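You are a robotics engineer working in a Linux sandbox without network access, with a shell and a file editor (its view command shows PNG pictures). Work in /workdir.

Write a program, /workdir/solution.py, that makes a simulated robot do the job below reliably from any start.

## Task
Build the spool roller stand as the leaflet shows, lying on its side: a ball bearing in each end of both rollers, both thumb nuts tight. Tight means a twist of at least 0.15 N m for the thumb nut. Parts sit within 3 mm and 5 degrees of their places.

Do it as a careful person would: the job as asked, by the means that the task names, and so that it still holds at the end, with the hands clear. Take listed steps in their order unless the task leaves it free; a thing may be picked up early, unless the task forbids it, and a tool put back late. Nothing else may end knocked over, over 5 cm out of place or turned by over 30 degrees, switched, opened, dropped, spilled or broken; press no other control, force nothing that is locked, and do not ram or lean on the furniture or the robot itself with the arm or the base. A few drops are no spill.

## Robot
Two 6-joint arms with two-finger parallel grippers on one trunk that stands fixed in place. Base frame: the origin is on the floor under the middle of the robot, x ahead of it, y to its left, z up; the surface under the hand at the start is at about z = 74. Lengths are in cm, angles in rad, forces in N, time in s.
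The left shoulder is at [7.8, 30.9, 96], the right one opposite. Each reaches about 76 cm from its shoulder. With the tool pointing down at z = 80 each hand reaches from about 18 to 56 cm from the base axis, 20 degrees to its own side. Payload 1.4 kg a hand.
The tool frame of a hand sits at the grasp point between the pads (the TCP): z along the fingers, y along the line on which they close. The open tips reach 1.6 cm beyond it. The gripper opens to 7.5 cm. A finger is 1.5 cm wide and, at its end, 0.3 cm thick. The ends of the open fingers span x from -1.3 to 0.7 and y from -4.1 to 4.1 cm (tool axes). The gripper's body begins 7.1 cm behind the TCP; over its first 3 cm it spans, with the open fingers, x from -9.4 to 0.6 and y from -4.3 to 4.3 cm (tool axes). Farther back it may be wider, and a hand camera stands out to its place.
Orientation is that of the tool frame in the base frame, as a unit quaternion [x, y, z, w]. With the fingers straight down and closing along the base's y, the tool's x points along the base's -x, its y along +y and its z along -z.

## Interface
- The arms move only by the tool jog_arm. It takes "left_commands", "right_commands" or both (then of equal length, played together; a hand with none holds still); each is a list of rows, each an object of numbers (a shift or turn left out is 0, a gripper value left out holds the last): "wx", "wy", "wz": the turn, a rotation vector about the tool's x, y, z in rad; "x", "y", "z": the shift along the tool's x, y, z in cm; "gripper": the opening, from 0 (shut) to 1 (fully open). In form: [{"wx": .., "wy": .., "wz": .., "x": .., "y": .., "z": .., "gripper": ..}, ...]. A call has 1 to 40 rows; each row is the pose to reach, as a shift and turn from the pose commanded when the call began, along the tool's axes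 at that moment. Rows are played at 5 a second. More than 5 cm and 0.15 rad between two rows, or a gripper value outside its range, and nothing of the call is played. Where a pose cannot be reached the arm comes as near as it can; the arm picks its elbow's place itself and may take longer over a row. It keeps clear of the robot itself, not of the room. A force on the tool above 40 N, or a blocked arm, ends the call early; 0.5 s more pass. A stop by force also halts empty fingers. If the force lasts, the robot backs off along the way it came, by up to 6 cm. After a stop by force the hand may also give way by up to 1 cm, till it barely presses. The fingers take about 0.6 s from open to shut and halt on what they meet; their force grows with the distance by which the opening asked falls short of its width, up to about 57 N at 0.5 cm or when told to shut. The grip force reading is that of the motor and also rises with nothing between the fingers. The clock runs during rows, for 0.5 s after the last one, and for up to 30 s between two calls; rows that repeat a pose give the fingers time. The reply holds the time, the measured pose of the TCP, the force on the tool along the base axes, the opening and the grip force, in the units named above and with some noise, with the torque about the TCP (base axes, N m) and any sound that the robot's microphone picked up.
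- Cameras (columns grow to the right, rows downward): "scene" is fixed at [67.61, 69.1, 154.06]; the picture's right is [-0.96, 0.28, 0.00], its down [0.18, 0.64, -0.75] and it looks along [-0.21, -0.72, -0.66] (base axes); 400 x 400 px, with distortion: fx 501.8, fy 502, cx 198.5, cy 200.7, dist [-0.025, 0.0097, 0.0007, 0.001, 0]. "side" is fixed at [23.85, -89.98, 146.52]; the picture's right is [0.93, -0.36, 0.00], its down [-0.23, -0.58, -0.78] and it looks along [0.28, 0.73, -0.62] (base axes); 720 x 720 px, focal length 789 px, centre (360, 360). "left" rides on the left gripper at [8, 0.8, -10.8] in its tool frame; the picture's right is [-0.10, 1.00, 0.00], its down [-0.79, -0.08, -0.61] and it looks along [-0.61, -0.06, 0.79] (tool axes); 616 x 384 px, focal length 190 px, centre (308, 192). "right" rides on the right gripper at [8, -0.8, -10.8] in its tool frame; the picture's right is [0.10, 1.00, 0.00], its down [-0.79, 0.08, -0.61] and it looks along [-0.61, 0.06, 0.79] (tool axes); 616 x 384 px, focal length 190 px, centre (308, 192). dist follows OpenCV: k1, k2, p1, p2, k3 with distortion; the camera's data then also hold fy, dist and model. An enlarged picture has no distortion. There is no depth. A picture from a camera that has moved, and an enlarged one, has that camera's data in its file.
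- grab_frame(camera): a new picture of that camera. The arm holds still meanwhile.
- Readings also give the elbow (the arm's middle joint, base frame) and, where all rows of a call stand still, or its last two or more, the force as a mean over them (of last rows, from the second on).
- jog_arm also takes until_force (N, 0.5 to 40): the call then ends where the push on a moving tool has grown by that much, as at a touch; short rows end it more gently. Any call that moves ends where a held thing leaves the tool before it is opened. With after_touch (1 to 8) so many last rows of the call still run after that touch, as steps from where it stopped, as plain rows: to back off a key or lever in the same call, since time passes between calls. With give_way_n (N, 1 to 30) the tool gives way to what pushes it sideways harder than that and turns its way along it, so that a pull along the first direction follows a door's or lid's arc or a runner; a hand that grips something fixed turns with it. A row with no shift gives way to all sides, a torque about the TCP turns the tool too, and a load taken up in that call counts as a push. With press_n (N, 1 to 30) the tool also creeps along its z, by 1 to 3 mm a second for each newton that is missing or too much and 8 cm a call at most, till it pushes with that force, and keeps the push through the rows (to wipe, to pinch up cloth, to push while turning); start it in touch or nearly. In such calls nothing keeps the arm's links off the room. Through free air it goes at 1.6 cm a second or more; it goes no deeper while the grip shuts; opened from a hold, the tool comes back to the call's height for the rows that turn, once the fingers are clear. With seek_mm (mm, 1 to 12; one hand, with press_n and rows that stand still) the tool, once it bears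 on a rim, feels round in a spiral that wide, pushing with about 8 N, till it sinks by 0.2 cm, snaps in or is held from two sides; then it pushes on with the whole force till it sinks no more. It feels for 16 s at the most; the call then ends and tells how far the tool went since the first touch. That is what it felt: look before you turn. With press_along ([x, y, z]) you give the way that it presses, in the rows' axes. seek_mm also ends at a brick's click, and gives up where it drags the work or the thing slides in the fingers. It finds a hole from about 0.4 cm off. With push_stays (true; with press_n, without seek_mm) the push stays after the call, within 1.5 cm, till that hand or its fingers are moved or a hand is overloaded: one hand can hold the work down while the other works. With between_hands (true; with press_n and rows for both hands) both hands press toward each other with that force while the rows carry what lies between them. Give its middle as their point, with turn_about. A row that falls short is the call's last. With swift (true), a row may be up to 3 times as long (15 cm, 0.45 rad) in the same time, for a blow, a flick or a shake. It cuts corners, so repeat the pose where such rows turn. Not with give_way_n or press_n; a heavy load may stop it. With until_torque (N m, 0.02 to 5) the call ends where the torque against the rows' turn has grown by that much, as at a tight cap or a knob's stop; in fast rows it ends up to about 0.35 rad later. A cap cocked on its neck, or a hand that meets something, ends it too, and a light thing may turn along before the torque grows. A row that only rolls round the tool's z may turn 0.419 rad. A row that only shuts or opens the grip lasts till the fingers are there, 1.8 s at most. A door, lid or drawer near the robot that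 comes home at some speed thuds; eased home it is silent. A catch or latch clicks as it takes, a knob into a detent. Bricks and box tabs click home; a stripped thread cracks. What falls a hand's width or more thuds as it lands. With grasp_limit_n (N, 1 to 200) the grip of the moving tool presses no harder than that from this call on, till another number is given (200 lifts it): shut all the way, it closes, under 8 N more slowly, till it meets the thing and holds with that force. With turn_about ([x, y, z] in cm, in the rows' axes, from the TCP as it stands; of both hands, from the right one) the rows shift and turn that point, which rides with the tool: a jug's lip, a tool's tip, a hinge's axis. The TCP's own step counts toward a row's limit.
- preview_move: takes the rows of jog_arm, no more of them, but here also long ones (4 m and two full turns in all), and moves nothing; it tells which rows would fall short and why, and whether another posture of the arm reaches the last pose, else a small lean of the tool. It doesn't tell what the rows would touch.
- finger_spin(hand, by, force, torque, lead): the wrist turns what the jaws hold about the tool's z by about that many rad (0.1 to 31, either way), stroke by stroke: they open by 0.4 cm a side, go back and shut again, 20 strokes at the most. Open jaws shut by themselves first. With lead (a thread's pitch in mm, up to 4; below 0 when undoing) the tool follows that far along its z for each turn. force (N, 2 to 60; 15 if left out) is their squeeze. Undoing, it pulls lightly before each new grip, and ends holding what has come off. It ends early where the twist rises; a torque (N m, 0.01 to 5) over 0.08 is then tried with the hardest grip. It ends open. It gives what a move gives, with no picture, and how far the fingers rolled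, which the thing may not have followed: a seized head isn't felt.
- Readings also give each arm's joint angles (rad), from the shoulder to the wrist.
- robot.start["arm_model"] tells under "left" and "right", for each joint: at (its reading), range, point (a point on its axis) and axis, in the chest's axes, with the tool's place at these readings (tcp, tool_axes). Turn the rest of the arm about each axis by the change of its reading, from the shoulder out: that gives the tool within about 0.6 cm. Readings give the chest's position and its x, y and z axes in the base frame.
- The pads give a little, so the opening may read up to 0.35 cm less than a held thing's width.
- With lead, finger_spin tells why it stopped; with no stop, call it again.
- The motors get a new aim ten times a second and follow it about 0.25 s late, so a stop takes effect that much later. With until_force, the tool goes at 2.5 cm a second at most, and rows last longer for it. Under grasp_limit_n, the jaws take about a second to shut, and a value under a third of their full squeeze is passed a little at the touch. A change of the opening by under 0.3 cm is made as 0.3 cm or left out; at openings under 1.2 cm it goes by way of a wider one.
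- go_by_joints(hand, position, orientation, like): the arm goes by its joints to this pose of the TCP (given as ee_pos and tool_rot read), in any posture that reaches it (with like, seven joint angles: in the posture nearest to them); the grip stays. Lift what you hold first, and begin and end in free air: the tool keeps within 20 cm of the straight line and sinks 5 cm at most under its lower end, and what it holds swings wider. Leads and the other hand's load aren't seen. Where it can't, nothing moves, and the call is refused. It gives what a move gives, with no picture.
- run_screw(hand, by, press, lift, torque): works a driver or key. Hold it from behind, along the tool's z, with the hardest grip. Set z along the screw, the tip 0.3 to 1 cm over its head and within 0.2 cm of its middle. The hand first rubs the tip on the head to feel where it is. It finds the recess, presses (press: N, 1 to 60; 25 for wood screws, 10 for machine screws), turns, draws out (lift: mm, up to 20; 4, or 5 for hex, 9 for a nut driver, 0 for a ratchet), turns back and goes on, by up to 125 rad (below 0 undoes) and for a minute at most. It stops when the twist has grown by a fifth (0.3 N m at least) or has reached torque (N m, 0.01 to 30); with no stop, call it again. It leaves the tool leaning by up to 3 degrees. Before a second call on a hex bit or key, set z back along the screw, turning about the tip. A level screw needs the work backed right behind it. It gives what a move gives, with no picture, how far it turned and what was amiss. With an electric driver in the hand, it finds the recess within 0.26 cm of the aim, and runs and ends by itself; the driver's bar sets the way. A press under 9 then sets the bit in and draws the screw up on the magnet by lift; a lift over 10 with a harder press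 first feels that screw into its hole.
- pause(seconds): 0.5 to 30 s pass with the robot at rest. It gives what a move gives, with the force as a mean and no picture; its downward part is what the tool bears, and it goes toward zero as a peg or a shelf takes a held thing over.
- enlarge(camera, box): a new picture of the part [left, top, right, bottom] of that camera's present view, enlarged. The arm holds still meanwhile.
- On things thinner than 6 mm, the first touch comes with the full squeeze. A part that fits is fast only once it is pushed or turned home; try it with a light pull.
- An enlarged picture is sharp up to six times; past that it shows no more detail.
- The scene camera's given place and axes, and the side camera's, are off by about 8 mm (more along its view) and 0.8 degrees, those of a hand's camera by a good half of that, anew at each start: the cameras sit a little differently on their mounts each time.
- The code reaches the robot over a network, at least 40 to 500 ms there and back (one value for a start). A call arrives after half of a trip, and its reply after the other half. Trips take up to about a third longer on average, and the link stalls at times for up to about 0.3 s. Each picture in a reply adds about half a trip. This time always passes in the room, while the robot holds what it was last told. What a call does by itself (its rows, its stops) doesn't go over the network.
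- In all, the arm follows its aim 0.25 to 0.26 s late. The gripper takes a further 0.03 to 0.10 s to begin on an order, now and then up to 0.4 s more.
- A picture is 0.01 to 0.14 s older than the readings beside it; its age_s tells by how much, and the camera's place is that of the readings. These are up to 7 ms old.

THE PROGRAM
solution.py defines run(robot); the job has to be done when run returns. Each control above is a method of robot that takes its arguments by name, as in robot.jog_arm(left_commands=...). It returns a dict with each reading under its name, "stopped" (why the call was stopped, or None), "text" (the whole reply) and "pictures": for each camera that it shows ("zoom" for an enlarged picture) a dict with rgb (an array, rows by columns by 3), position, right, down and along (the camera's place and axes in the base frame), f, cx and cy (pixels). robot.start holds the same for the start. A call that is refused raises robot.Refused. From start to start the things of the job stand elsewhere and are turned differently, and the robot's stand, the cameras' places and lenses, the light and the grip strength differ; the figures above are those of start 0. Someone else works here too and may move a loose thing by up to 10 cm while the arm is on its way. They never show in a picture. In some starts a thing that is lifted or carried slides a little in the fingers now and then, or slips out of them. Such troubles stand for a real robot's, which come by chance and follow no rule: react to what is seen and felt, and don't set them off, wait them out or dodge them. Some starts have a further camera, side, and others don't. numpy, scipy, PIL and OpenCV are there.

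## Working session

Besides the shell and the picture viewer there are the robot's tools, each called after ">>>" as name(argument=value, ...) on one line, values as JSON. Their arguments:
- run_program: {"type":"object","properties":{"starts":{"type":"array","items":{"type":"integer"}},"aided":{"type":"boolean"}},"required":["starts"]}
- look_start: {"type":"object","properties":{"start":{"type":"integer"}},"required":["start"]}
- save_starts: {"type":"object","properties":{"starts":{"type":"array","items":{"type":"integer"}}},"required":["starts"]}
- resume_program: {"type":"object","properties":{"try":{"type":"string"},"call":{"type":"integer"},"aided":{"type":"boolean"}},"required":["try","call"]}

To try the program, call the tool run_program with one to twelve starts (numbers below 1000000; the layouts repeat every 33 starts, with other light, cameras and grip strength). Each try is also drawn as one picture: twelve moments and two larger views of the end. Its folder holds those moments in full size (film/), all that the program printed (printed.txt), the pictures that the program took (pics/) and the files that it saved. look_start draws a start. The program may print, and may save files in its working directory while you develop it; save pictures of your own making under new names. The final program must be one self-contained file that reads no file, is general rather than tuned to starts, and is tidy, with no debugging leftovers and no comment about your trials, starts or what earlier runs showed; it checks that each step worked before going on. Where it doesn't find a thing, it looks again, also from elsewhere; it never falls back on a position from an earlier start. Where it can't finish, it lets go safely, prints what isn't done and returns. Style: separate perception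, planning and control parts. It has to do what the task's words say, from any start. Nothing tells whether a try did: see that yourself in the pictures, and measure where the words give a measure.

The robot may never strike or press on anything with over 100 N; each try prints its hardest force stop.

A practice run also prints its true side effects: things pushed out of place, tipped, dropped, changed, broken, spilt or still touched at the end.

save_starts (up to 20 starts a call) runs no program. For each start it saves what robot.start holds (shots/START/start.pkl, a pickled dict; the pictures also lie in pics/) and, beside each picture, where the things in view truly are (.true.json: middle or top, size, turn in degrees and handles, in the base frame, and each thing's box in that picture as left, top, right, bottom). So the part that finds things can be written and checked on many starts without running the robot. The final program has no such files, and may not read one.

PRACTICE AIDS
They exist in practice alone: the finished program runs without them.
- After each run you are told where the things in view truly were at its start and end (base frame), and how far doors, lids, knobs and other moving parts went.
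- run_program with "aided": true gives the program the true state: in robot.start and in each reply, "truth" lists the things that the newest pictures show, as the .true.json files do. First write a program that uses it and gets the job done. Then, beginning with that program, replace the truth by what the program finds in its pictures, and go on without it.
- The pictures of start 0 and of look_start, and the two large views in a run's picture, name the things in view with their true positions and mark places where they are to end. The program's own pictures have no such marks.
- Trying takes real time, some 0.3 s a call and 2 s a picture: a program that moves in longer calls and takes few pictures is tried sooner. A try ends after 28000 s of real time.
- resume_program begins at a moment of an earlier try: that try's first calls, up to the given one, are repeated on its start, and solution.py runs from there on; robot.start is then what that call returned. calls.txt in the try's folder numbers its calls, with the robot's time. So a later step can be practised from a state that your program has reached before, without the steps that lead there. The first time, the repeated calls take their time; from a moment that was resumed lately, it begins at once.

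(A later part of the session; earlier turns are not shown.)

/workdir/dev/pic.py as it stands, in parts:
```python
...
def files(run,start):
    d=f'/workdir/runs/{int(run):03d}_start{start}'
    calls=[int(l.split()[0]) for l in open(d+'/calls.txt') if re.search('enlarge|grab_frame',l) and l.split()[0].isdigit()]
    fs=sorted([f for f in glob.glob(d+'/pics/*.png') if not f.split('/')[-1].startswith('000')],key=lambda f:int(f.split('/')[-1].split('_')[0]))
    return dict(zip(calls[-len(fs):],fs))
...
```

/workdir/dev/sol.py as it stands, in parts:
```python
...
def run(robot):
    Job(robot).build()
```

>>> run_program(starts=[442,443,444,457,458,459,460,461,462,445,446,447])

```text
start 442: the program ran to its end; ended at 1226 s after 508 calls; force stops 0; side effects: none; picture: runs/049_start442/film.png
truly, at the start (base frame, cm): axle plate middle [38.7, -13.1, 79.0], turned 33.0 degrees; ball bearing middle [37.0, 23.6, 75.9], turned -89.0 degrees; flanged roller middle [50.4, 8.7, 77.7], turned 56.0 degrees; ball bearing middle [37.2, 13.2, 75.9], turned -89.0 degrees; ball bearing middle [37.1, 18.4, 75.9], turned -89.0 degrees; flanged roller middle [58.6, 19.8, 77.7], turned -3.0 degrees; ball bearing middle [37.2, 8.0, 75.9], turned -89.0 degrees; cross brace middle [57.4, -46.7, 79.0], turned -60.0 degrees; side plate middle [53.3, -24.5, 75.6], turned -94.0 degrees; thumb nut middle [54.6, -4.5, 74.7], turned -73.0 degrees; thumb nut middle [34.9, -23.4, 74.7], turned -102.0 degrees; peg board middle [37.1, 15.8, 75.1], turned -89.0 degrees; brace holder middle [57.4, -46.7, 74.6], turned -60.0 degrees
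truly, at the end (base frame, cm): axle plate middle [37.3, -6.1, 79.0], turned 89.0 degrees; ball bearing middle [37.4, -0.9, 82.1], turned -120.0 degrees; flanged roller middle [37.3, -11.3, 78.7], turned 13.0 degrees; ball bearing middle [37.2, -11.3, 75.3], turned -145.0 degrees; ball bearing middle [37.4, -0.9, 75.3], turned -63.0 degrees; flanged roller middle [37.4, -0.9, 78.7], turned -56.0 degrees; ball bearing middle [37.2, -11.3, 82.1], turned -104.0 degrees; cross brace middle [37.3, -6.1, 78.6], turned -91.0 degrees; side plate middle [37.3, -6.0, 82.9], turned -91.0 degrees; thumb nut middle [37.4, -0.9, 84.0], turned -15.0 degrees; thumb nut middle [37.2, -11.3, 84.0], turned 2.0 degrees; peg board middle [37.6, 16.1, 75.1], turned -89.0 degrees; brace holder middle [57.7, -46.9, 74.6], turned -60.0 degrees; plate rest middle [53.3, -24.5, 74.6], turned -94.0 degrees

start 443: the program ran to its end; ended at 1374 s after 497 calls; force stops 0; side effects: none; picture: runs/049_start443/film.png
truly, at the start (base frame, cm): axle plate middle [26.1, -18.7, 79.0], turned -95.0 degrees; ball bearing middle [32.3, 33.1, 75.9], turned -92.0 degrees; flanged roller middle [34.2, -1.8, 77.7], turned -86.0 degrees; ball bearing middle [31.8, 22.7, 75.9], turned -92.0 degrees; ball bearing middle [32.1, 27.9, 75.9], turned -92.0 degrees; flanged roller middle [39.3, 35.8, 77.7], turned -154.0 degrees; ball bearing middle [31.6, 17.5, 75.9], turned -92.0 degrees; cross brace middle [33.6, -32.6, 79.0], turned -58.0 degrees; side plate middle [47.9, -22.8, 75.6], turned -91.0 degrees; thumb nut middle [38.6, -12.1, 74.7], turned 8.0 degrees; thumb nut middle [40.6, -6.3, 74.7], turned -106.0 degrees; brace holder middle [33.6, -32.6, 74.6], turned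 -58.0 degrees; peg board middle [31.9, 25.3, 75.1], turned -92.0 degrees; plate rest middle [47.9, -22.8, 74.6], turned -91.0 degrees; leaflet middle [68.8, -10.4, 87.3], turned -108.0 degrees
truly, at the end (base frame, cm): axle plate middle [43.4, 7.9, 79.0], turned -79.0 degrees; ball bearing middle [42.4, 13.1, 82.1], turned -141.0 degrees; flanged roller middle [42.4, 13.0, 78.7], turned -82.0 degrees; ball bearing middle [44.3, 2.9, 82.1], turned -90.0 degrees; ball bearing middle [42.4, 13.1, 75.3], turned -118.0 degrees; flanged roller middle [44.4, 2.9, 78.7], turned 150.0 degrees; ball bearing middle [44.4, 2.8, 75.3], turned -50.0 degrees; cross brace middle [43.4, 7.9, 78.6], turned -79.0 degrees; side plate middle [43.4, 7.9, 82.9], turned -80.0 degrees; thumb nut middle [42.4, 13.1, 84.0], turned 108.0 degrees; thumb nut middle [44.3, 2.8, 84.0], turned -54.0 degrees; brace holder middle [33.8, -32.6, 74.6], turned -58.0 degrees; peg board middle [32.2, 25.6, 75.1], turned -92.0 degrees; plate rest middle [47.9, -22.8, 74.6], turned -91.0 degrees

start 444: the program ran to its end; ended at 1280 s after 501 calls; force stops 0; side effects: none; picture: runs/049_start444/film.png
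truly, at the start (base frame, cm): axle plate middle [50.4, 6.5, 79.0], turned -68.0 degrees; ball bearing middle [32.2, 31.0, 75.9], turned -105.0 degrees; flanged roller middle [39.8, 13.0, 77.7], turned -91.0 degrees; ball bearing middle [29.5, 21.0, 75.9], turned -105.0 degrees; ball bearing middle [30.8, 26.0, 75.9], turned -105.0 degrees; flanged roller middle [33.7, 42.1, 77.7], turned -14.0 degrees; ball bearing middle [28.2, 15.9, 75.9], turned -105.0 degrees; cross brace middle [46.4, -35.4, 79.0], turned -58.0 degrees; side plate middle [46.2, -19.1, 75.6], turned -111.0 degrees; thumb nut middle [27.0, 6.2, 74.7], turned 169.0 degrees; thumb nut middle [34.9, -25.6, 74.7], turned 23.0 degrees; peg board middle [30.2, 23.5, 75.1], turned -105.0 degrees; plate rest middle [46.2, -19.1, 74.6], turned -111.0 degrees; brace holder middle [46.4, -35.4, 74.6], turned -58.0 degrees; leaflet middle [70.5, -8.5, 87.3], turned -97.0 degrees
truly, at the end (base frame, cm): axle plate middle [38.6, -2.5, 79.0], turned -93.0 degrees; ball bearing middle [38.8, 2.7, 75.3], turned -153.0 degrees; flanged roller middle [38.4, -7.7, 78.7], turned -112.0 degrees; ball bearing middle [38.3, -7.7, 82.1], turned -91.0 degrees; ball bearing middle [38.8, 2.7, 82.1], turned -136.0 degrees; flanged roller middle [38.9, 2.6, 78.7], turned -107.0 degrees; ball bearing middle [38.3, -7.7, 75.3], turned -74.0 degrees; cross brace middle [38.6, -2.5, 78.6], turned -93.0 degrees; side plate middle [38.6, -2.5, 82.9], turned -93.0 degrees; thumb nut middle [38.8, 2.7, 84.0], turned -100.0 degrees; thumb nut middle [38.3, -7.7, 84.0], turned 142.0 degrees; peg board middle [30.2, 23.3, 75.1], turned -105.0 degrees; brace holder middle [46.6, -35.5, 74.6], turned -58.0 degrees; plate rest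 middle [46.2, -19.1, 74.6], turned -111.0 degrees

start 457: the program ran to its end; ended at 1242 s after 486 calls; force stops 0; side effects: none; picture: runs/049_start457/film.png
truly, at the start (base frame, cm): axle plate middle [50.4, -14.8, 79.0], turned -165.0 degrees; ball bearing middle [39.8, 35.9, 75.9], turned -84.0 degrees; flanged roller middle [45.0, 11.5, 77.7], turned 68.0 degrees; ball bearing middle [41.0, 25.5, 75.9], turned -84.0 degrees; ball bearing middle [40.4, 30.7, 75.9], turned -84.0 degrees; flanged roller middle [50.0, 38.8, 77.7], turned -122.0 degrees; ball bearing middle [41.5, 20.4, 75.9], turned -84.0 degrees; cross brace middle [56.2, -32.4, 79.0], turned -87.0 degrees; side plate middle [63.0, -16.0, 75.6], turned -90.0 degrees; thumb nut middle [67.8, -27.7, 74.7], turned 26.0 degrees; thumb nut middle [56.0, 14.5, 74.7], turned 10.0 degrees; peg board middle [40.7, 28.1, 75.1], turned -84.0 degrees; brace holder middle [56.2, -32.4, 74.6], turned -87.0 degrees
truly, at the end (base frame, cm): axle plate middle [39.3, -3.1, 79.0], turned -99.0 degrees; ball bearing middle [38.6, -8.2, 82.1], turned -106.0 degrees; flanged roller middle [38.6, -8.2, 78.7], turned 44.0 degrees; ball bearing middle [40.1, 2.1, 82.1], turned -123.0 degrees; ball bearing middle [40.1, 2.1, 75.3], turned -129.0 degrees; flanged roller middle [40.2, 2.1, 78.7], turned 152.0 degrees; ball bearing middle [38.6, -8.2, 75.3], turned -119.0 degrees; cross brace middle [39.4, -3.0, 78.6], turned -99.0 degrees; side plate middle [39.3, -3.0, 82.9], turned -99.0 degrees; thumb nut middle [38.5, -8.2, 84.0], turned 175.0 degrees; thumb nut middle [40.1, 2.1, 84.0], turned 60.0 degrees; peg board middle [41.0, 28.1, 75.1], turned -84.0 degrees; brace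 holder middle [56.6, -32.4, 74.6], turned -87.0 degrees

start 458: the program ran to its end; ended at 1416 s after 552 calls; force stops 0; side effects: none; picture: runs/049_start458/film.png
truly, at the start (base frame, cm): axle plate middle [39.9, 5.6, 79.0], turned -66.0 degrees; ball bearing middle [38.6, 39.9, 75.9], turned -96.0 degrees; flanged roller middle [49.8, 15.4, 77.7], turned -59.0 degrees; ball bearing middle [37.5, 29.6, 75.9], turned -96.0 degrees; ball bearing middle [38.1, 34.8, 75.9], turned -96.0 degrees; flanged roller middle [31.1, 47.2, 77.7], turned -115.0 degrees; ball bearing middle [37.0, 24.4, 75.9], turned -96.0 degrees; cross brace middle [50.1, -34.0, 79.0], turned -111.0 degrees; side plate middle [57.4, -15.9, 75.6], turned -120.0 degrees; thumb nut middle [28.5, 14.0, 74.7], turned 52.0 degrees; thumb nut middle [32.4, -15.0, 74.7], turned -83.0 degrees; peg board middle [37.8, 32.2, 75.1], turned -96.0 degrees; plate rest middle [57.4, -15.9, 74.6], turned -120.0 degrees; leaflet middle [72.4, 17.8, 87.3], turned -71.0 degrees; brace holder middle [50.1, -34.0, 74.6], turned -111.0 degrees
truly, at the end (base frame, cm): axle plate middle [39.2, -0.3, 79.0], turned -92.0 degrees; ball bearing middle [39.4, 4.9, 82.1], turned -113.0 degrees; flanged roller middle [39.1, -5.5, 78.7], turned -92.0 degrees; ball bearing middle [39.4, 4.9, 75.3], turned -152.0 degrees; ball bearing middle [39.0, -5.5, 82.1], turned -122.0 degrees; flanged roller middle [39.4, 4.8, 78.7], turned 148.0 degrees; ball bearing middle [39.0, -5.5, 75.3], turned -123.0 degrees; cross brace middle [39.2, -0.3, 78.6], turned -92.0 degrees; side plate middle [39.2, -0.3, 82.9], turned -93.0 degrees; thumb nut middle [39.0, -5.5, 84.0], turned 110.0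 degrees; thumb nut middle [39.4, 4.9, 84.0], turned -12.0 degrees; peg board middle [38.0, 32.2, 75.1], turned -96.0 degrees; brace holder middle [50.1, -34.0, 74.6], turned -111.0 degrees

start 459: the program ran to its end; ended at 1302 s after 510 calls; force stops 0; side effects: none; picture: runs/049_start459/film.png
truly, at the start (base frame, cm): axle plate middle [44.5, -4.5, 79.0], turned -5.0 degrees; ball bearing middle [28.2, 20.1, 75.9], turned -83.0 degrees; flanged roller middle [47.2, 8.7, 77.7], turned -28.0 degrees; ball bearing middle [29.4, 9.7, 75.9], turned -83.0 degrees; ball bearing middle [28.8, 14.9, 75.9], turned -83.0 degrees; flanged roller middle [46.2, 37.8, 77.7], turned 64.0 degrees; ball bearing middle [30.0, 4.6, 75.9], turned -83.0 degrees; cross brace middle [35.9, -27.2, 79.0], turned -52.0 degrees; side plate middle [46.7, -19.4, 75.6], turned -74.0 degrees; thumb nut middle [33.0, -39.9, 74.7], turned -121.0 degrees; thumb nut middle [26.2, -11.1, 74.7], turned 54.0 degrees; brace holder middle [35.9, -27.2, 74.6], turned -52.0 degrees; plate rest middle [46.7, -19.4, 74.6], turned -74.0 degrees; peg board middle [29.1, 12.3, 75.1], turned -83.0 degrees
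truly, at the end (base frame, cm): axle plate middle [39.7, 0.4, 79.0], turned 89.0 degrees; ball bearing middle [39.8, 5.6, 82.1], turned -61.0 degrees; flanged roller middle [39.7, -4.8, 78.7], turned -47.0 degrees; ball bearing middle [39.6, -4.8, 75.3], turned -106.0 degrees; ball bearing middle [39.6, -4.8, 82.1], turned -62.0 degrees; flanged roller middle [39.8, 5.5, 78.7], turned 0.0 degrees; ball bearing middle [39.8, 5.6, 75.3], turned -122.0 degrees; cross brace middle [39.7, 0.4, 78.6], turned -91.0 degrees; side plate middle [39.7, 0.4, 82.9], turned 88.0 degrees; thumb nut middle [39.6, -4.8, 84.0], turned 23.0 degrees; thumb nut middle [39.8, 5.6, 84.0], turned 155.0 degrees; brace holder middle [36.0, -27.2, 74.6], turned -52.0 degrees; plate rest middle [46.7, -19.4, 74.6], turned -74.0 degrees; peg board middle [29.4, 12.2, 75.1], turned -82.0 degrees

start 460: the program ran to its end; ended at 1385 s after 507 calls; force stops 0; side effects: none; picture: runs/049_start460/film.png
truly, at the start (base frame, cm): axle plate middle [56.6, 8.5, 79.0], turned 10.0 degrees; ball bearing middle [42.0, 41.6, 75.9], turned -89.0 degrees; flanged roller middle [56.0, 20.5, 77.7], turned 178.0 degrees; ball bearing middle [42.2, 31.2, 75.9], turned -89.0 degrees; ball bearing middle [42.1, 36.4, 75.9], turned -89.0 degrees; flanged roller middle [49.9, 46.2, 77.7], turned 44.0 degrees; ball bearing middle [42.3, 26.0, 75.9], turned -89.0 degrees; cross brace middle [41.9, -28.4, 79.0], turned -126.0 degrees; side plate middle [64.8, -13.5, 75.6], turned -62.0 degrees; thumb nut middle [58.1, -34.2, 74.7], turned 172.0 degrees; thumb nut middle [49.4, -9.8, 74.7], turned -69.0 degrees; brace holder middle [41.9, -28.4, 74.6], turned -126.0 degrees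; peg board middle [42.2, 33.8, 75.1], turned -89.0 degrees
truly, at the end (base frame, cm): axle plate middle [42.1, -1.4, 79.0], turned -92.0 degrees; ball bearing middle [42.3, 3.8, 75.3], turned -138.0 degrees; flanged roller middle [42.0, -6.6, 78.7], turned 122.0 degrees; ball bearing middle [42.3, 3.8, 82.1], turned -122.0 degrees; ball bearing middle [42.0, -6.6, 82.1], turned -152.0 degrees; flanged roller middle [42.3, 3.8, 78.7], turned -32.0 degrees; ball bearing middle [42.0, -6.6, 75.3], turned -124.0 degrees; cross brace middle [42.1, -1.4, 78.6], turned -92.0 degrees; side plate middle [42.1, -1.4, 82.9], turned 89.0 degrees; thumb nut middle [42.0, -6.6, 84.0], turned -63.0 degrees; thumb nut middle [42.3, 3.8, 84.0], turned 45.0 degrees; peg board middle [42.7, 34.0, 75.1], turned -90.0 degrees; brace holder middle [41.9, -28.3, 74.6], turned -126.0 degrees

start 461: the program ran to its end; ended at 1441 s after 533 calls; force stops 0; side effects: none; picture: runs/049_start461/film.png
truly, at the start (base frame, cm): axle plate middle [50.7, 15.9, 79.0], turned -158.0 degrees; ball bearing middle [38.3, 26.8, 75.9], turned -90.0 degrees; flanged roller middle [36.1, 3.6, 77.7], turned -43.0 degrees; ball bearing middle [38.3, 16.4, 75.9], turned -90.0 degrees; ball bearing middle [38.3, 21.6, 75.9], turned -90.0 degrees; flanged roller middle [28.5, 26.7, 77.7], turned 64.0 degrees; ball bearing middle [38.2, 11.2, 75.9], turned -90.0 degrees; cross brace middle [39.5, -36.6, 79.0], turned -79.0 degrees; side plate middle [51.8, -18.3, 75.6], turned -96.0 degrees; thumb nut middle [44.0, -23.6, 74.7], turned -62.0 degrees; thumb nut middle [41.5, -16.3, 74.7], turned -85.0 degrees; peg board middle [38.3, 19.0, 75.1], turned -90.0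 degrees; brace holder middle [39.5, -36.6, 74.6], turned -79.0 degrees; plate rest middle [51.8, -18.3, 74.6], turned -96.0 degrees
truly, at the end (base frame, cm): axle plate middle [46.9, -1.2, 79.0], turned -100.0 degrees; ball bearing middle [46.0, -6.3, 82.1], turned -114.0 degrees; flanged roller middle [46.0, -6.3, 78.7], turned -52.0 degrees; ball bearing middle [47.9, 3.9, 75.3], turned -100.0 degrees; ball bearing middle [47.9, 3.9, 82.1], turned -101.0 degrees; flanged roller middle [47.9, 3.9, 78.7], turned 78.0 degrees; ball bearing middle [46.0, -6.3, 75.3], turned -142.0 degrees; cross brace middle [46.9, -1.2, 78.6], turned -101.0 degrees; side plate middle [46.9, -1.2, 82.9], turned -101.0 degrees; thumb nut middle [46.0, -6.3, 84.0], turned 40.0 degrees; thumb nut middle [47.9, 3.9, 84.0], turned -11.0 degrees; brace holder middle [39.6, -36.6, 74.6], turned -79.0 degrees; peg board middle [38.4, 19.1, 75.1], turned -91.0 degrees; plate rest middle [51.8, -18.3, 74.6], turned -96.0 degrees

start 462: the program ran to its end; ended at 1215 s after 498 calls; force stops 0; side effects: none; picture: runs/049_start462/film.png
truly, at the start (base frame, cm): axle plate middle [65.6, 0.0, 79.0], turned -108.0 degrees; ball bearing middle [43.6, 20.1, 75.9], turned -89.0 degrees; flanged roller middle [54.1, 12.5, 77.7], turned -86.0 degrees; ball bearing middle [43.8, 9.7, 75.9], turned -89.0 degrees; ball bearing middle [43.7, 14.9, 75.9], turned -89.0 degrees; flanged roller middle [57.4, 19.4, 77.7], turned 95.0 degrees; ball bearing middle [43.9, 4.5, 75.9], turned -89.0 degrees; cross brace middle [37.6, -35.3, 79.0], turned -110.0 degrees; side plate middle [53.7, -29.2, 75.6], turned -95.0 degrees; thumb nut middle [33.9, -12.6, 74.7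], turned 112.0 degrees; thumb nut middle [60.2, -56.3, 74.7], turned -28.0 degrees; brace holder middle [37.6, -35.3, 74.6], turned -110.0 degrees; plate rest middle [53.7, -29.2, 74.6], turned -95.0 degrees; peg board middle [43.7, 12.3, 75.1], turned -89.0 degrees
truly, at the end (base frame, cm): axle plate middle [37.4, 1.4, 79.0], turned -93.0 degrees; ball bearing middle [37.6, 6.7, 75.3], turned -92.0 degrees; flanged roller middle [37.2, -3.7, 78.7], turned -112.0 degrees; ball bearing middle [37.2, -3.7, 82.1], turned -123.0 degrees; flanged roller middle [37.6, 6.7, 78.7], turned 35.0 degrees; ball bearing middle [37.6, 6.6, 82.1], turned -61.0 degrees; cross brace middle [37.4, 1.4, 78.6], turned -92.0 degrees; side plate middle [37.4, 1.4, 82.9], turned -93.0 degrees; thumb nut middle [37.1, -3.7, 84.0], turned -179.0 degrees; thumb nut middle [37.6, 6.6, 84.0], turned 97.0 degrees; brace holder middle [37.7, -35.3, 74.6], turned -110.0 degrees; plate rest middle [53.7, -29.2, 74.6], turned -95.0 degrees

start 445: the program ran to its end; ended at 1297 s after 496 calls; force stops 0; side effects: none; picture: runs/049_start445/film.png
truly, at the start (base frame, cm): axle plate middle [44.4, -0.8, 79.0], turned -132.0 degrees; ball bearing middle [31.6, 33.8, 75.9], turned -87.0 degrees; flanged roller middle [36.8, 11.3, 77.7], turned 147.0 degrees; ball bearing middle [32.2, 23.4, 75.9], turned -87.0 degrees; ball bearing middle [31.9, 28.6, 75.9], turned -87.0 degrees; flanged roller middle [49.4, 38.9, 77.7], turned -7.0 degrees; ball bearing middle [32.4, 18.3, 75.9], turned -87.0 degrees; cross brace middle [38.9, -33.5, 79.0], turned -85.0 degrees; side plate middle [52.8, -19.1, 75.6], turned -119.0 degrees; thumb nut middle [40.9,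 -18.8, 74.7], turned -174.0 degrees; thumb nut middle [34.0, -3.5, 74.7], turned 30.0 degrees; brace holder middle [38.9, -33.5, 74.6], turned -85.0 degrees; peg board middle [32.0, 26.0, 75.1], turned -87.0 degrees; plate rest middle [52.8, -19.1, 74.6], turned -119.0 degrees
truly, at the end (base frame, cm): axle plate middle [43.2, -3.7, 79.0], turned -99.0 degrees; ball bearing middle [42.4, -8.8, 82.1], turned -97.0 degrees; flanged roller middle [42.4, -8.8, 78.7], turned 143.0 degrees; ball bearing middle [43.9, 1.5, 75.3], turned -96.0 degrees; ball bearing middle [43.9, 1.4, 82.1], turned -99.0 degrees; flanged roller middle [43.9, 1.4, 78.7], turned -82.0 degrees; ball bearing middle [42.4, -8.8, 75.3], turned -48.0 degrees; cross brace middle [43.2, -3.7, 78.6], turned -98.0 degrees; side plate middle [43.2, -3.7, 82.9], turned -99.0 degrees; thumb nut middle [42.4, -8.8, 84.0], turned -58.0 degrees; thumb nut middle [43.9, 1.5, 84.0], turned 83.0 degrees; brace holder middle [39.0, -33.5, 74.6], turned -85.0 degrees; peg board middle [32.5, 26.0, 75.1], turned -88.0 degrees; plate rest middle [52.8, -19.1, 74.6], turned -119.0 degrees

start 446: the program ran to its end; ended at 1319 s after 486 calls; force stops 0; side effects: none; picture: runs/049_start446/film.png
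truly, at the start (base frame, cm): axle plate middle [46.8, 5.9, 79.0], turned 129.0 degrees; ball bearing middle [34.2, 33.3, 75.9], turned -96.0 degrees; flanged roller middle [42.7, 26.7, 77.7], turned -4.0 degrees; ball bearing middle [33.2, 23.0, 75.9], turned -96.0 degrees; ball bearing middle [33.7, 28.1, 75.9], turned -96.0 degrees; flanged roller middle [35.9, 43.4, 77.7], turned 59.0 degrees; ball bearing middle [32.7, 17.8, 75.9], turned -96.0 degrees; cross brace middle [38.1, -25.0, 79.0], turned -118.0 degrees; side plate middle [50.6, -13.6, 75.6], turned -84.0 degrees; thumb nut middle [38.9, -14.0, 74.7], turned 2.0 degrees; thumb nut middle [32.9, -12.7, 74.7], turned -172.0 degrees; peg board middle [33.4, 25.5, 75.1], turned -96.0 degrees; brace holder middle [38.1, -25.0, 74.6], turned -118.0 degrees; plate rest middle [50.6, -13.6, 74.6], turned -84.0 degrees
truly, at the end (base frame, cm): axle plate middle [40.0, 1.4, 79.0], turned 87.0 degrees; ball bearing middle [40.3, 6.6, 75.3], turned -153.0 degrees; flanged roller middle [40.3, 6.5, 78.7], turned -58.0 degrees; ball bearing middle [39.7, -3.8, 82.1], turned -109.0 degrees; ball bearing middle [40.3, 6.6, 82.1], turned -127.0 degrees; flanged roller middle [39.8, -3.8, 78.7], turned -15.0 degrees; ball bearing middle [39.8, -3.8, 75.3], turned -94.0 degrees; cross brace middle [40.0, 1.4, 78.6], turned -93.0 degrees; side plate middle [40.0, 1.4, 82.9], turned -94.0 degrees; thumb nut middle [39.7, -3.8, 84.0], turned 105.0 degrees; thumb nut middle [40.3, 6.6, 84.0], turned -86.0 degrees; peg board middle [33.9, 25.4, 75.1], turned -95.0 degrees; brace holder middle [38.2, -25.1, 74.6], turned -118.0 degrees

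start 447: the program ran to its end; ended at 1337 s after 548 calls; force stops 0; side effects: none; picture: runs/049_start447/film.png
truly, at the start (base frame, cm): axle plate middle [52.9, -5.2, 79.0], turned 168.0 degrees; ball bearing middle [49.3, 18.8, 75.9], turned -95.0 degrees; flanged roller middle [34.5, 8.8, 77.7], turned 81.0 degrees; ball bearing middle [48.4, 8.5, 75.9], turned -95.0 degrees; ball bearing middle [48.8, 13.6, 75.9], turned -95.0 degrees; flanged roller middle [50.4, 33.4, 77.7], turned -148.0 degrees; ball bearing middle [48.0, 3.3, 75.9], turned -95.0 degrees; cross brace middle [59.0, -34.8, 79.0], turned -50.0 degrees; side plate middle [45.8, -23.5, 75.6], turned -111.0 degrees; thumb nut middle [41.4, -7.2, 74.7], turned -81.0 degrees; thumb nut middle [34.2, -17.0, 74.7], turned 93.0 degrees; plate rest middle [45.8, -23.5, 74.6], turned -111.0 degrees; brace holder middle [59.0, -34.8, 74.6], turned -50.0 degrees; peg board middle [48.6, 11.0, 75.1], turned -95.0 degrees
truly, at the end (base frame, cm): axle plate middle [35.3, -3.3, 79.0], turned 88.0 degrees; ball bearing middle [35.2, -8.5, 75.3], turned -112.0 degrees; flanged roller middle [35.2, -8.5, 78.7], turned 79.0 degrees; ball bearing middle [35.2, -8.5, 82.1], turned -133.0 degrees; flanged roller middle [35.4, 1.9, 78.7], turned 153.0 degrees; ball bearing middle [35.4, 1.9, 75.3], turned -100.0 degrees; cross brace middle [35.3, -3.3, 78.6], turned -91.0 degrees; side plate middle [35.3, -3.3, 82.9], turned -92.0 degrees; thumb nut middle [35.4, 1.9, 84.0], turned 131.0 degrees; thumb nut middle [35.1, -8.5, 84.0], turned 140.0 degrees; plate rest middle [45.8, -23.5, 74.6], turned -111.0 degrees; brace holder middle [59.4, -34.9, 74.6], turned -50.0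 degrees
```

```bash
cd /workdir; for s in 442 443 444 457 458 459 460 461 462 445 446 447; do echo "$s printed: [$(cat runs/049_start$s/printed.txt)]"; done; cd dev; cat wide.py; python3 wide.py 49 442 443 444 457 458 459 460 461 462 445 446 447; head -5 ../runs/049_start458/calls.txt; cat pic.py
```

```text
442 printed: []
443 printed: []
444 printed: []
457 printed: []
458 printed: []
459 printed: []
460 printed: []
461 printed: []
462 printed: []
445 printed: []
446 printed: []
447 printed: []
"""wide.py RUN START...: the wide pictures after the survey"""
import sys,json,numpy as np; sys.path.insert(0,'/workdir/dev'); import pic
for s in sys.argv[2:]:
    m=pic.files(sys.argv[1],s)
    w=[(c,f.split('_')[-1][0],np.round(json.load(open(f[:-3]+'json'))['position']).astype(int).tolist()) for c,f in m.items() if 'zoom' not in f]
    print(s,len(w),' '.join(f'{c}{h}({p[0]},{p[1]},{p[2]})' for c,h,p in w[10:]))
442 25 45r(33,-12,98) 55r(32,-10,104) 66r(31,4,96) 115r(30,-12,103) 136l(27,24,96) 164r(47,-54,94) 192l(39,14,95) 219l(47,22,95) 247r(31,1,98) 277l(27,25,97) 307r(54,-34,97) 336r(24,-28,96) 347l(37,14,89) 423l(44,4,91) 434r(38,-27,90)
443 26 42l(34,8,102) 46r(27,-29,102) 51l(22,-5,97) 61l(34,20,105) 72r(26,8,95) 102l(22,29,97) 133r(25,-40,95) 162l(29,35,96) 195l(27,6,97) 222l(23,26,97) 248l(23,32,97) 275r(49,-35,94) 310r(36,-18,94) 321l(38,28,90) 409l(32,-3,96) 421r(48,-12,90)
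444 24 39l(40,15,97) 49l(30,9,104) 60r(23,6,96) 89l(21,31,96) 126r(38,-42,96) 156l(30,19,96) 195l(24,38,96) 222l(23,29,96) 251l(23,32,97) 278r(44,-28,97) 322r(24,-27,95) 333l(39,18,90) 414l(22,16,95) 425r(39,-23,90)
457 24 40r(35,-16,97) 50r(32,-17,104) 60l(31,25,96) 93l(29,30,96) 124r(45,-34,96) 154l(35,18,96) 193l(40,37,97) 226l(29,36,96) 255l(31,26,97) 282r(58,-28,94) 320r(55,-22,92) 331l(41,17,90) 403l(46,20,96) 414r(35,-23,90)
458 35 41l(29,15,97) 56l(32,10,103) 59l(40,16,103) 62l(29,15,97) 72l(32,12,104) 81l(26,27,95) 108l(27,38,95) 123r(31,-7,102) 127l(31,34,102) 130l(33,45,103) 133l(26,30,95) 173r(40,-31,97) 200l(39,20,96) 233l(21,43,96) 263l(28,33,97) 298l(30,37,97) 308r(31,-7,102) 312l(33,31,97) 322l(31,7,102) 325l(33,45,98) 352r(52,-26,96) 381r(24,4,96) 393l(40,19,90) 467l(25,-7,96) 479r(39,-21,90)
459 28 40r(39,-4,97) 50r(38,-5,103) 61r(24,0,96) 89l(23,13,96) 118r(27,-34,96) 145l(37,14,96) 175l(35,38,97) 186l(31,7,102) 189l(36,36,103) 193l(45,27,102) 196l(41,38,96) 223l(24,23,97) 261l(23,28,97) 291r(43,-10,98) 324r(22,-38,95) 335l(39,21,90) 418l(22,-1,95) 430r(39,-20,90)
460 27 39l(34,9,102) 41l(31,-3,101) 45r(37,-37,103) 49l(41,6,96) 59l(42,16,103) 68l(31,39,96) 101l(32,29,96) 142r(32,-23,96) 181l(40,44,97) 208l(44,23,95) 241l(33,32,98) 267l(31,34,96) 294r(50,-2,90) 338l(48,4,91) 349r(42,-22,90) 422r(47,-35,96) 433l(42,19,89)
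461 28 40l(47,25,96) 50l(36,0,104) 61r(30,4,96) 92l(27,19,96) 120r(29,-39,96) 158r(29,-3,97) 166r(36,-8,101) 170l(28,10,103) 173l(22,6,103) 177r(26,-1,97) 208l(24,38,95) 241l(27,29,96) 282l(29,25,97) 324r(52,-29,96) 359r(33,-26,95) 370l(48,20,90) 447l(31,-9,94) 459r(44,-21,90)
462 26 41r(52,-12,90) 51r(26,-15,96) 61l(33,20,96) 88l(32,24,96) 116r(28,-32,97) 149l(44,18,96) 176l(46,22,95) 203l(34,14,97) 235l(40,13,97) 268r(54,-39,97) 306r(28,-24,94) 317l(36,22,90) 388r(47,-52,91) 398r(30,-29,91) 409l(36,-13,91) 421r(37,-20,89)
445 28 38r(32,-8,97) 48r(36,-17,103) 57r(23,10,95) 89l(24,30,96) 120r(28,-35,96) 146r(30,3,96) 155r(34,-10,102) 159l(30,18,104) 164l(22,10,103) 168r(22,1,97) 206l(39,38,96) 236l(23,41,95) 262l(22,30,97) 289r(48,-28,97) 321r(29,-20,95) 332l(46,17,89) 408l(24,4,94) 419r(40,-24,90)
446 24 39l(33,11,97) 49l(32,13,104) 58l(22,22,95) 85l(23,33,96) 116r(28,-21,97) 152l(25,40,96) 185l(32,29,96) 224l(24,26,97) 250l(23,28,97) 277r(54,-23,97) 312r(29,-18,96) 323l(40,21,91) 396l(26,-5,96) 408r(40,-19,89)
447 26 44r(46,-13,98) 55r(24,1,104) 65l(38,22,95) 109r(38,-3,95) 145r(50,-43,94) 183r(29,0,96) 214l(39,35,96) 244l(39,13,97) 288l(39,17,97) 318r(43,-33,98) 356r(33,-29,94) 367l(34,17,90) 440r(35,-7,100) 451r(53,-10,101) 462l(45,4,93) 473r(35,-24,90)
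1 6.8 s jog_arm
2 12.1 s jog_arm
3 12.2 s enlarge
4 13.0 s grab_frame
5 13.7 s enlarge
"""pic.py RUN START cols scale CALL... -> view/a.png (pictures taken at or just before these calls)"""
import sys,glob,re,cv2,numpy as np
def files(run,start):
    d=f'/workdir/runs/{int(run):03d}_start{start}'
    calls=[int(l.split()[0]) for l in open(d+'/calls.txt') if re.search('enlarge|grab_frame',l) and l.split()[0].isdigit()]
    fs=sorted([f for f in glob.glob(d+'/pics/*.png') if not f.split('/')[-1].startswith('000')],key=lambda f:int(f.split('/')[-1].split('_')[0]))
    return dict(zip(calls[-len(fs):],fs))
if __name__=='__main__':
    m=files(*sys.argv[1:3]); cols=int(sys.argv[3]); sc=float(sys.argv[4]); ims=[]
    for c in sys.argv[5:]:
        k=max(k for k in m if k<=int(c)); im=cv2.imread(m[k]); h,w=int(384*sc),int(616*sc)
        s=min(h/im.shape[0],w/im.shape[1]); im=cv2.resize(im,None,fx=s,fy=s,interpolation=cv2.INTER_AREA); o=np.zeros((h,w,3),np.uint8); o[:im.shape[0],:im.shape[1]]=im[:h,:w]
        cv2.putText(o,str(k),(3,14),0,.5,(0,255,255)); ims.append(o)
    while len(ims)%cols: ims.append(ims[0]*0)
    cv2.imwrite('/workdir/view/a.png',np.vstack([np.hstack(ims[i:i+cols]) for i in range(0,len(ims),cols)]))
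```

View /workdir/runs/049_start458/film.png

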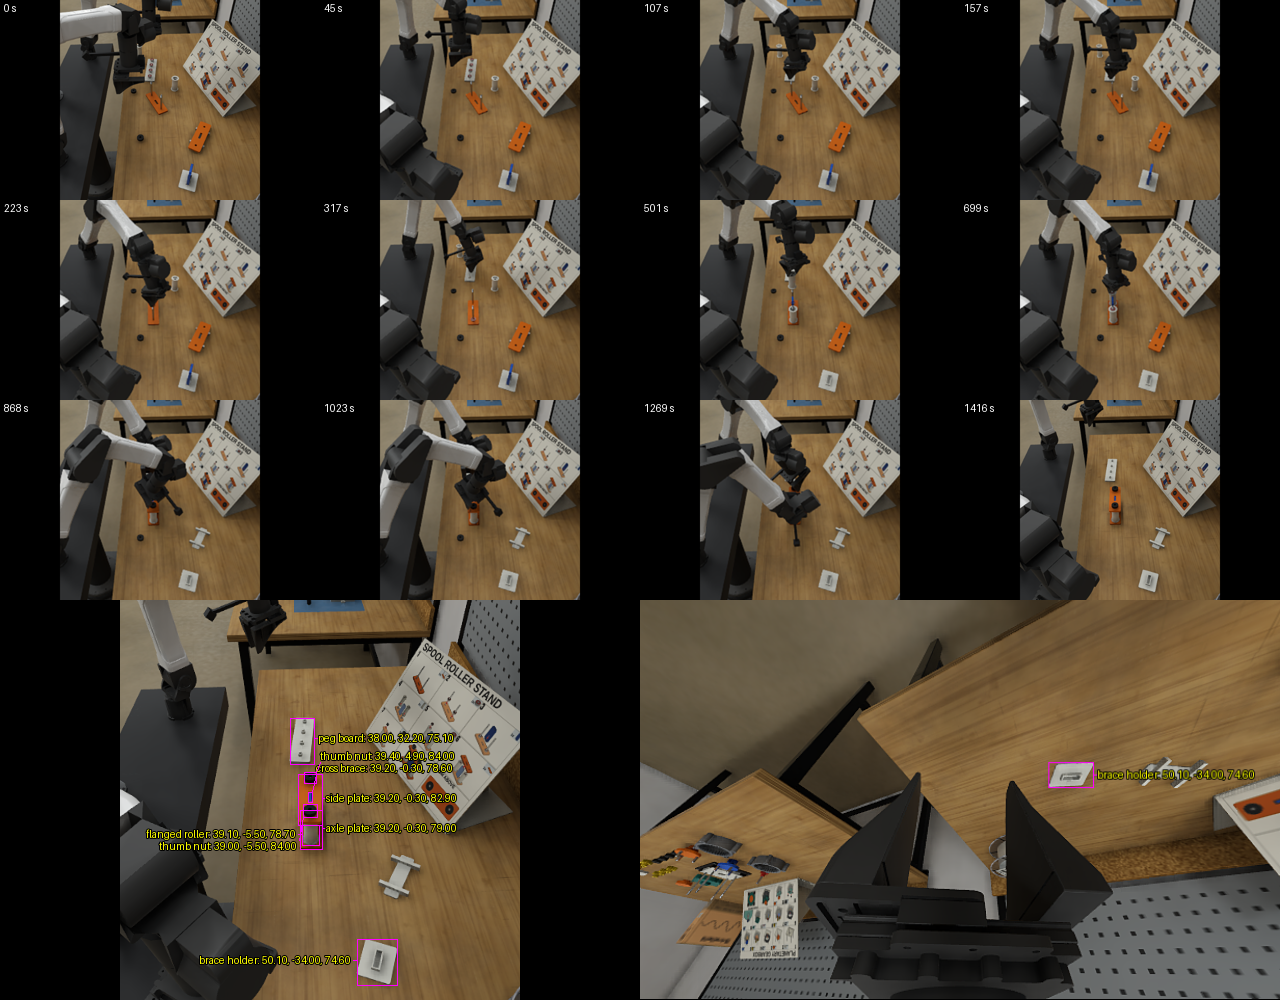

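```bash
cd /workdir/dev; python3 - <<'E'
import pic
for s,rs in {458:[(41,64),(108,135),(298,327)],459:[(175,198)],461:[(158,179)],445:[(146,170)],447:[(436,464)],442:[(95,120)],462:[(386,410)]}.items():
    m=pic.files(49,s)
    for a,b in rs: print(s,[f"{c}{'z' if 'zoom' in f else 'W'}" for c,f in m.items() if a<=c<=b])
E
python3 pic.py 49 458 5 0.5 41 44 48 51 52 53 108 111 115 117 118 119 120 123 127 298 301 303 305 308 312 316 318 322 325; cp ../view/a.png ../view/r458.png
```

```text
458 ['41W', '43z', '46z', '49z', '56W', '57z', '59W', '60z', '62W', '64z']
458 ['108W', '110z', '113z', '116z', '123W', '124z', '127W', '128z', '130W', '131z', '133W', '135z']
458 ['298W', '300z', '303z', '308W', '309z', '312W', '314z', '317z', '322W', '323z', '325W', '327z']
459 ['175W', '177z', '180z', '181z', '186W', '187z', '189W', '190z', '191z', '193W', '194z', '196W', '198z']
461 ['158W', '160z', '161z', '166W', '167z', '170W', '171z', '173W', '174z', '177W', '179z']
445 ['146W', '148z', '149z', '155W', '156z', '159W', '160z', '161z', '162z', '164W', '165z', '168W', '169z']
447 ['440W', '442z', '445z', '448z', '451W', '453z', '458z', '462W', '464z']
442 ['95z', '97z', '98z', '100z', '101z', '103z', '104z', '106z', '107z', '109z', '110z', '115W', '116z', '118z', '119z']
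462 ['388W', '390z', '393z', '396z', '398W', '400z', '405z', '409W']
```

View /workdir/view/r458.png

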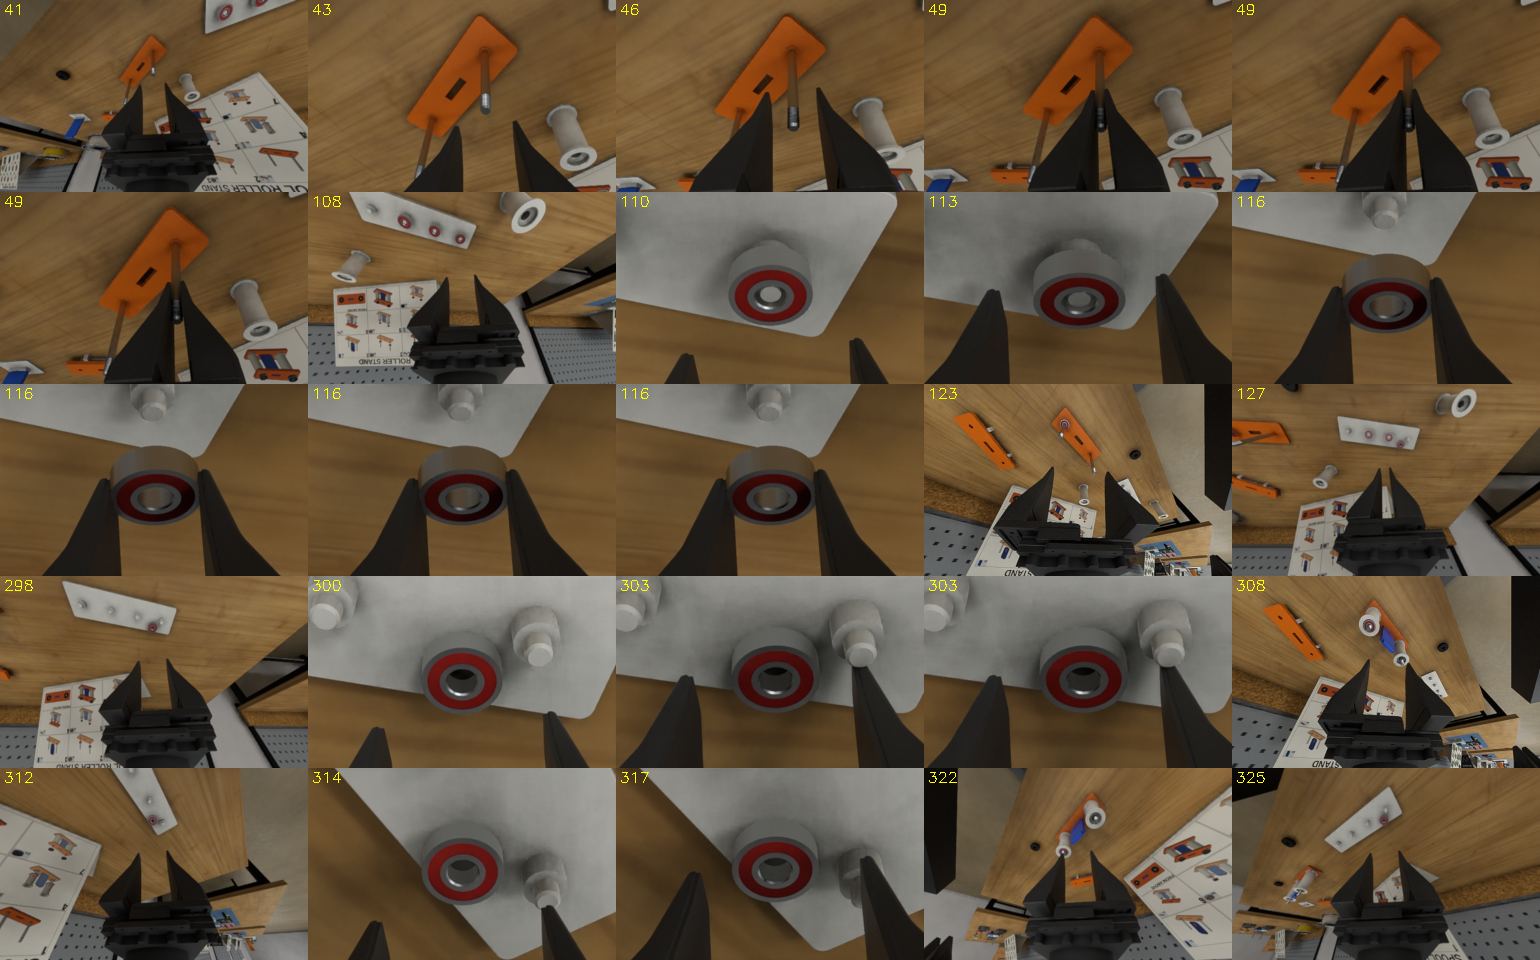

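```bash
cd /workdir/dev; python3 - <<'E'
import subprocess,cv2,numpy as np
rows=[]
for s,cs in ((459,[175,177,180,181,189,193]),(461,[158,160,161,170,173,177]),(445,[146,148,149,159,164,168]),(447,[440,442,445,448,453,458]),(442,[107,109,110,115,116,119]),(462,[388,393,396,398,400,405]),(458,[49,56,57,59,60,62])):
    subprocess.run(['python3','pic.py','49',str(s),'6','0.45',*map(str,cs)])
    im=cv2.imread('../view/a.png'); cv2.putText(im,str(s),(60,16),0,.6,(0,255,0),2); rows.append(im)
cv2.imwrite('../view/r49.png',np.vstack(rows))
E
sed -n '47,56p' ../runs/049_start458/calls.txt | tr '\n' ';'; echo; sed -n '178,187p' ../runs/049_start459/calls.txt | tr '\n' ';'
```

```text
47 118.9 s jog_arm;48 121.0 s jog_arm;49 121.2 s enlarge;50 124.2 s jog_arm;51 126.5 s jog_arm;52 127.5 s jog_arm;53 128.6 s jog_arm;54 135.3 s jog_arm;55 142.4 s jog_arm;56 142.6 s grab_frame;
178 364.7 s jog_arm;179 366.5 s jog_arm;180 366.6 s enlarge;181 367.0 s enlarge;182 369.5 s jog_arm;183 370.5 s jog_arm;184 375.8 s jog_arm;185 383.4 s jog_arm;186 383.5 s grab_frame;187 383.8 s enlarge;
```

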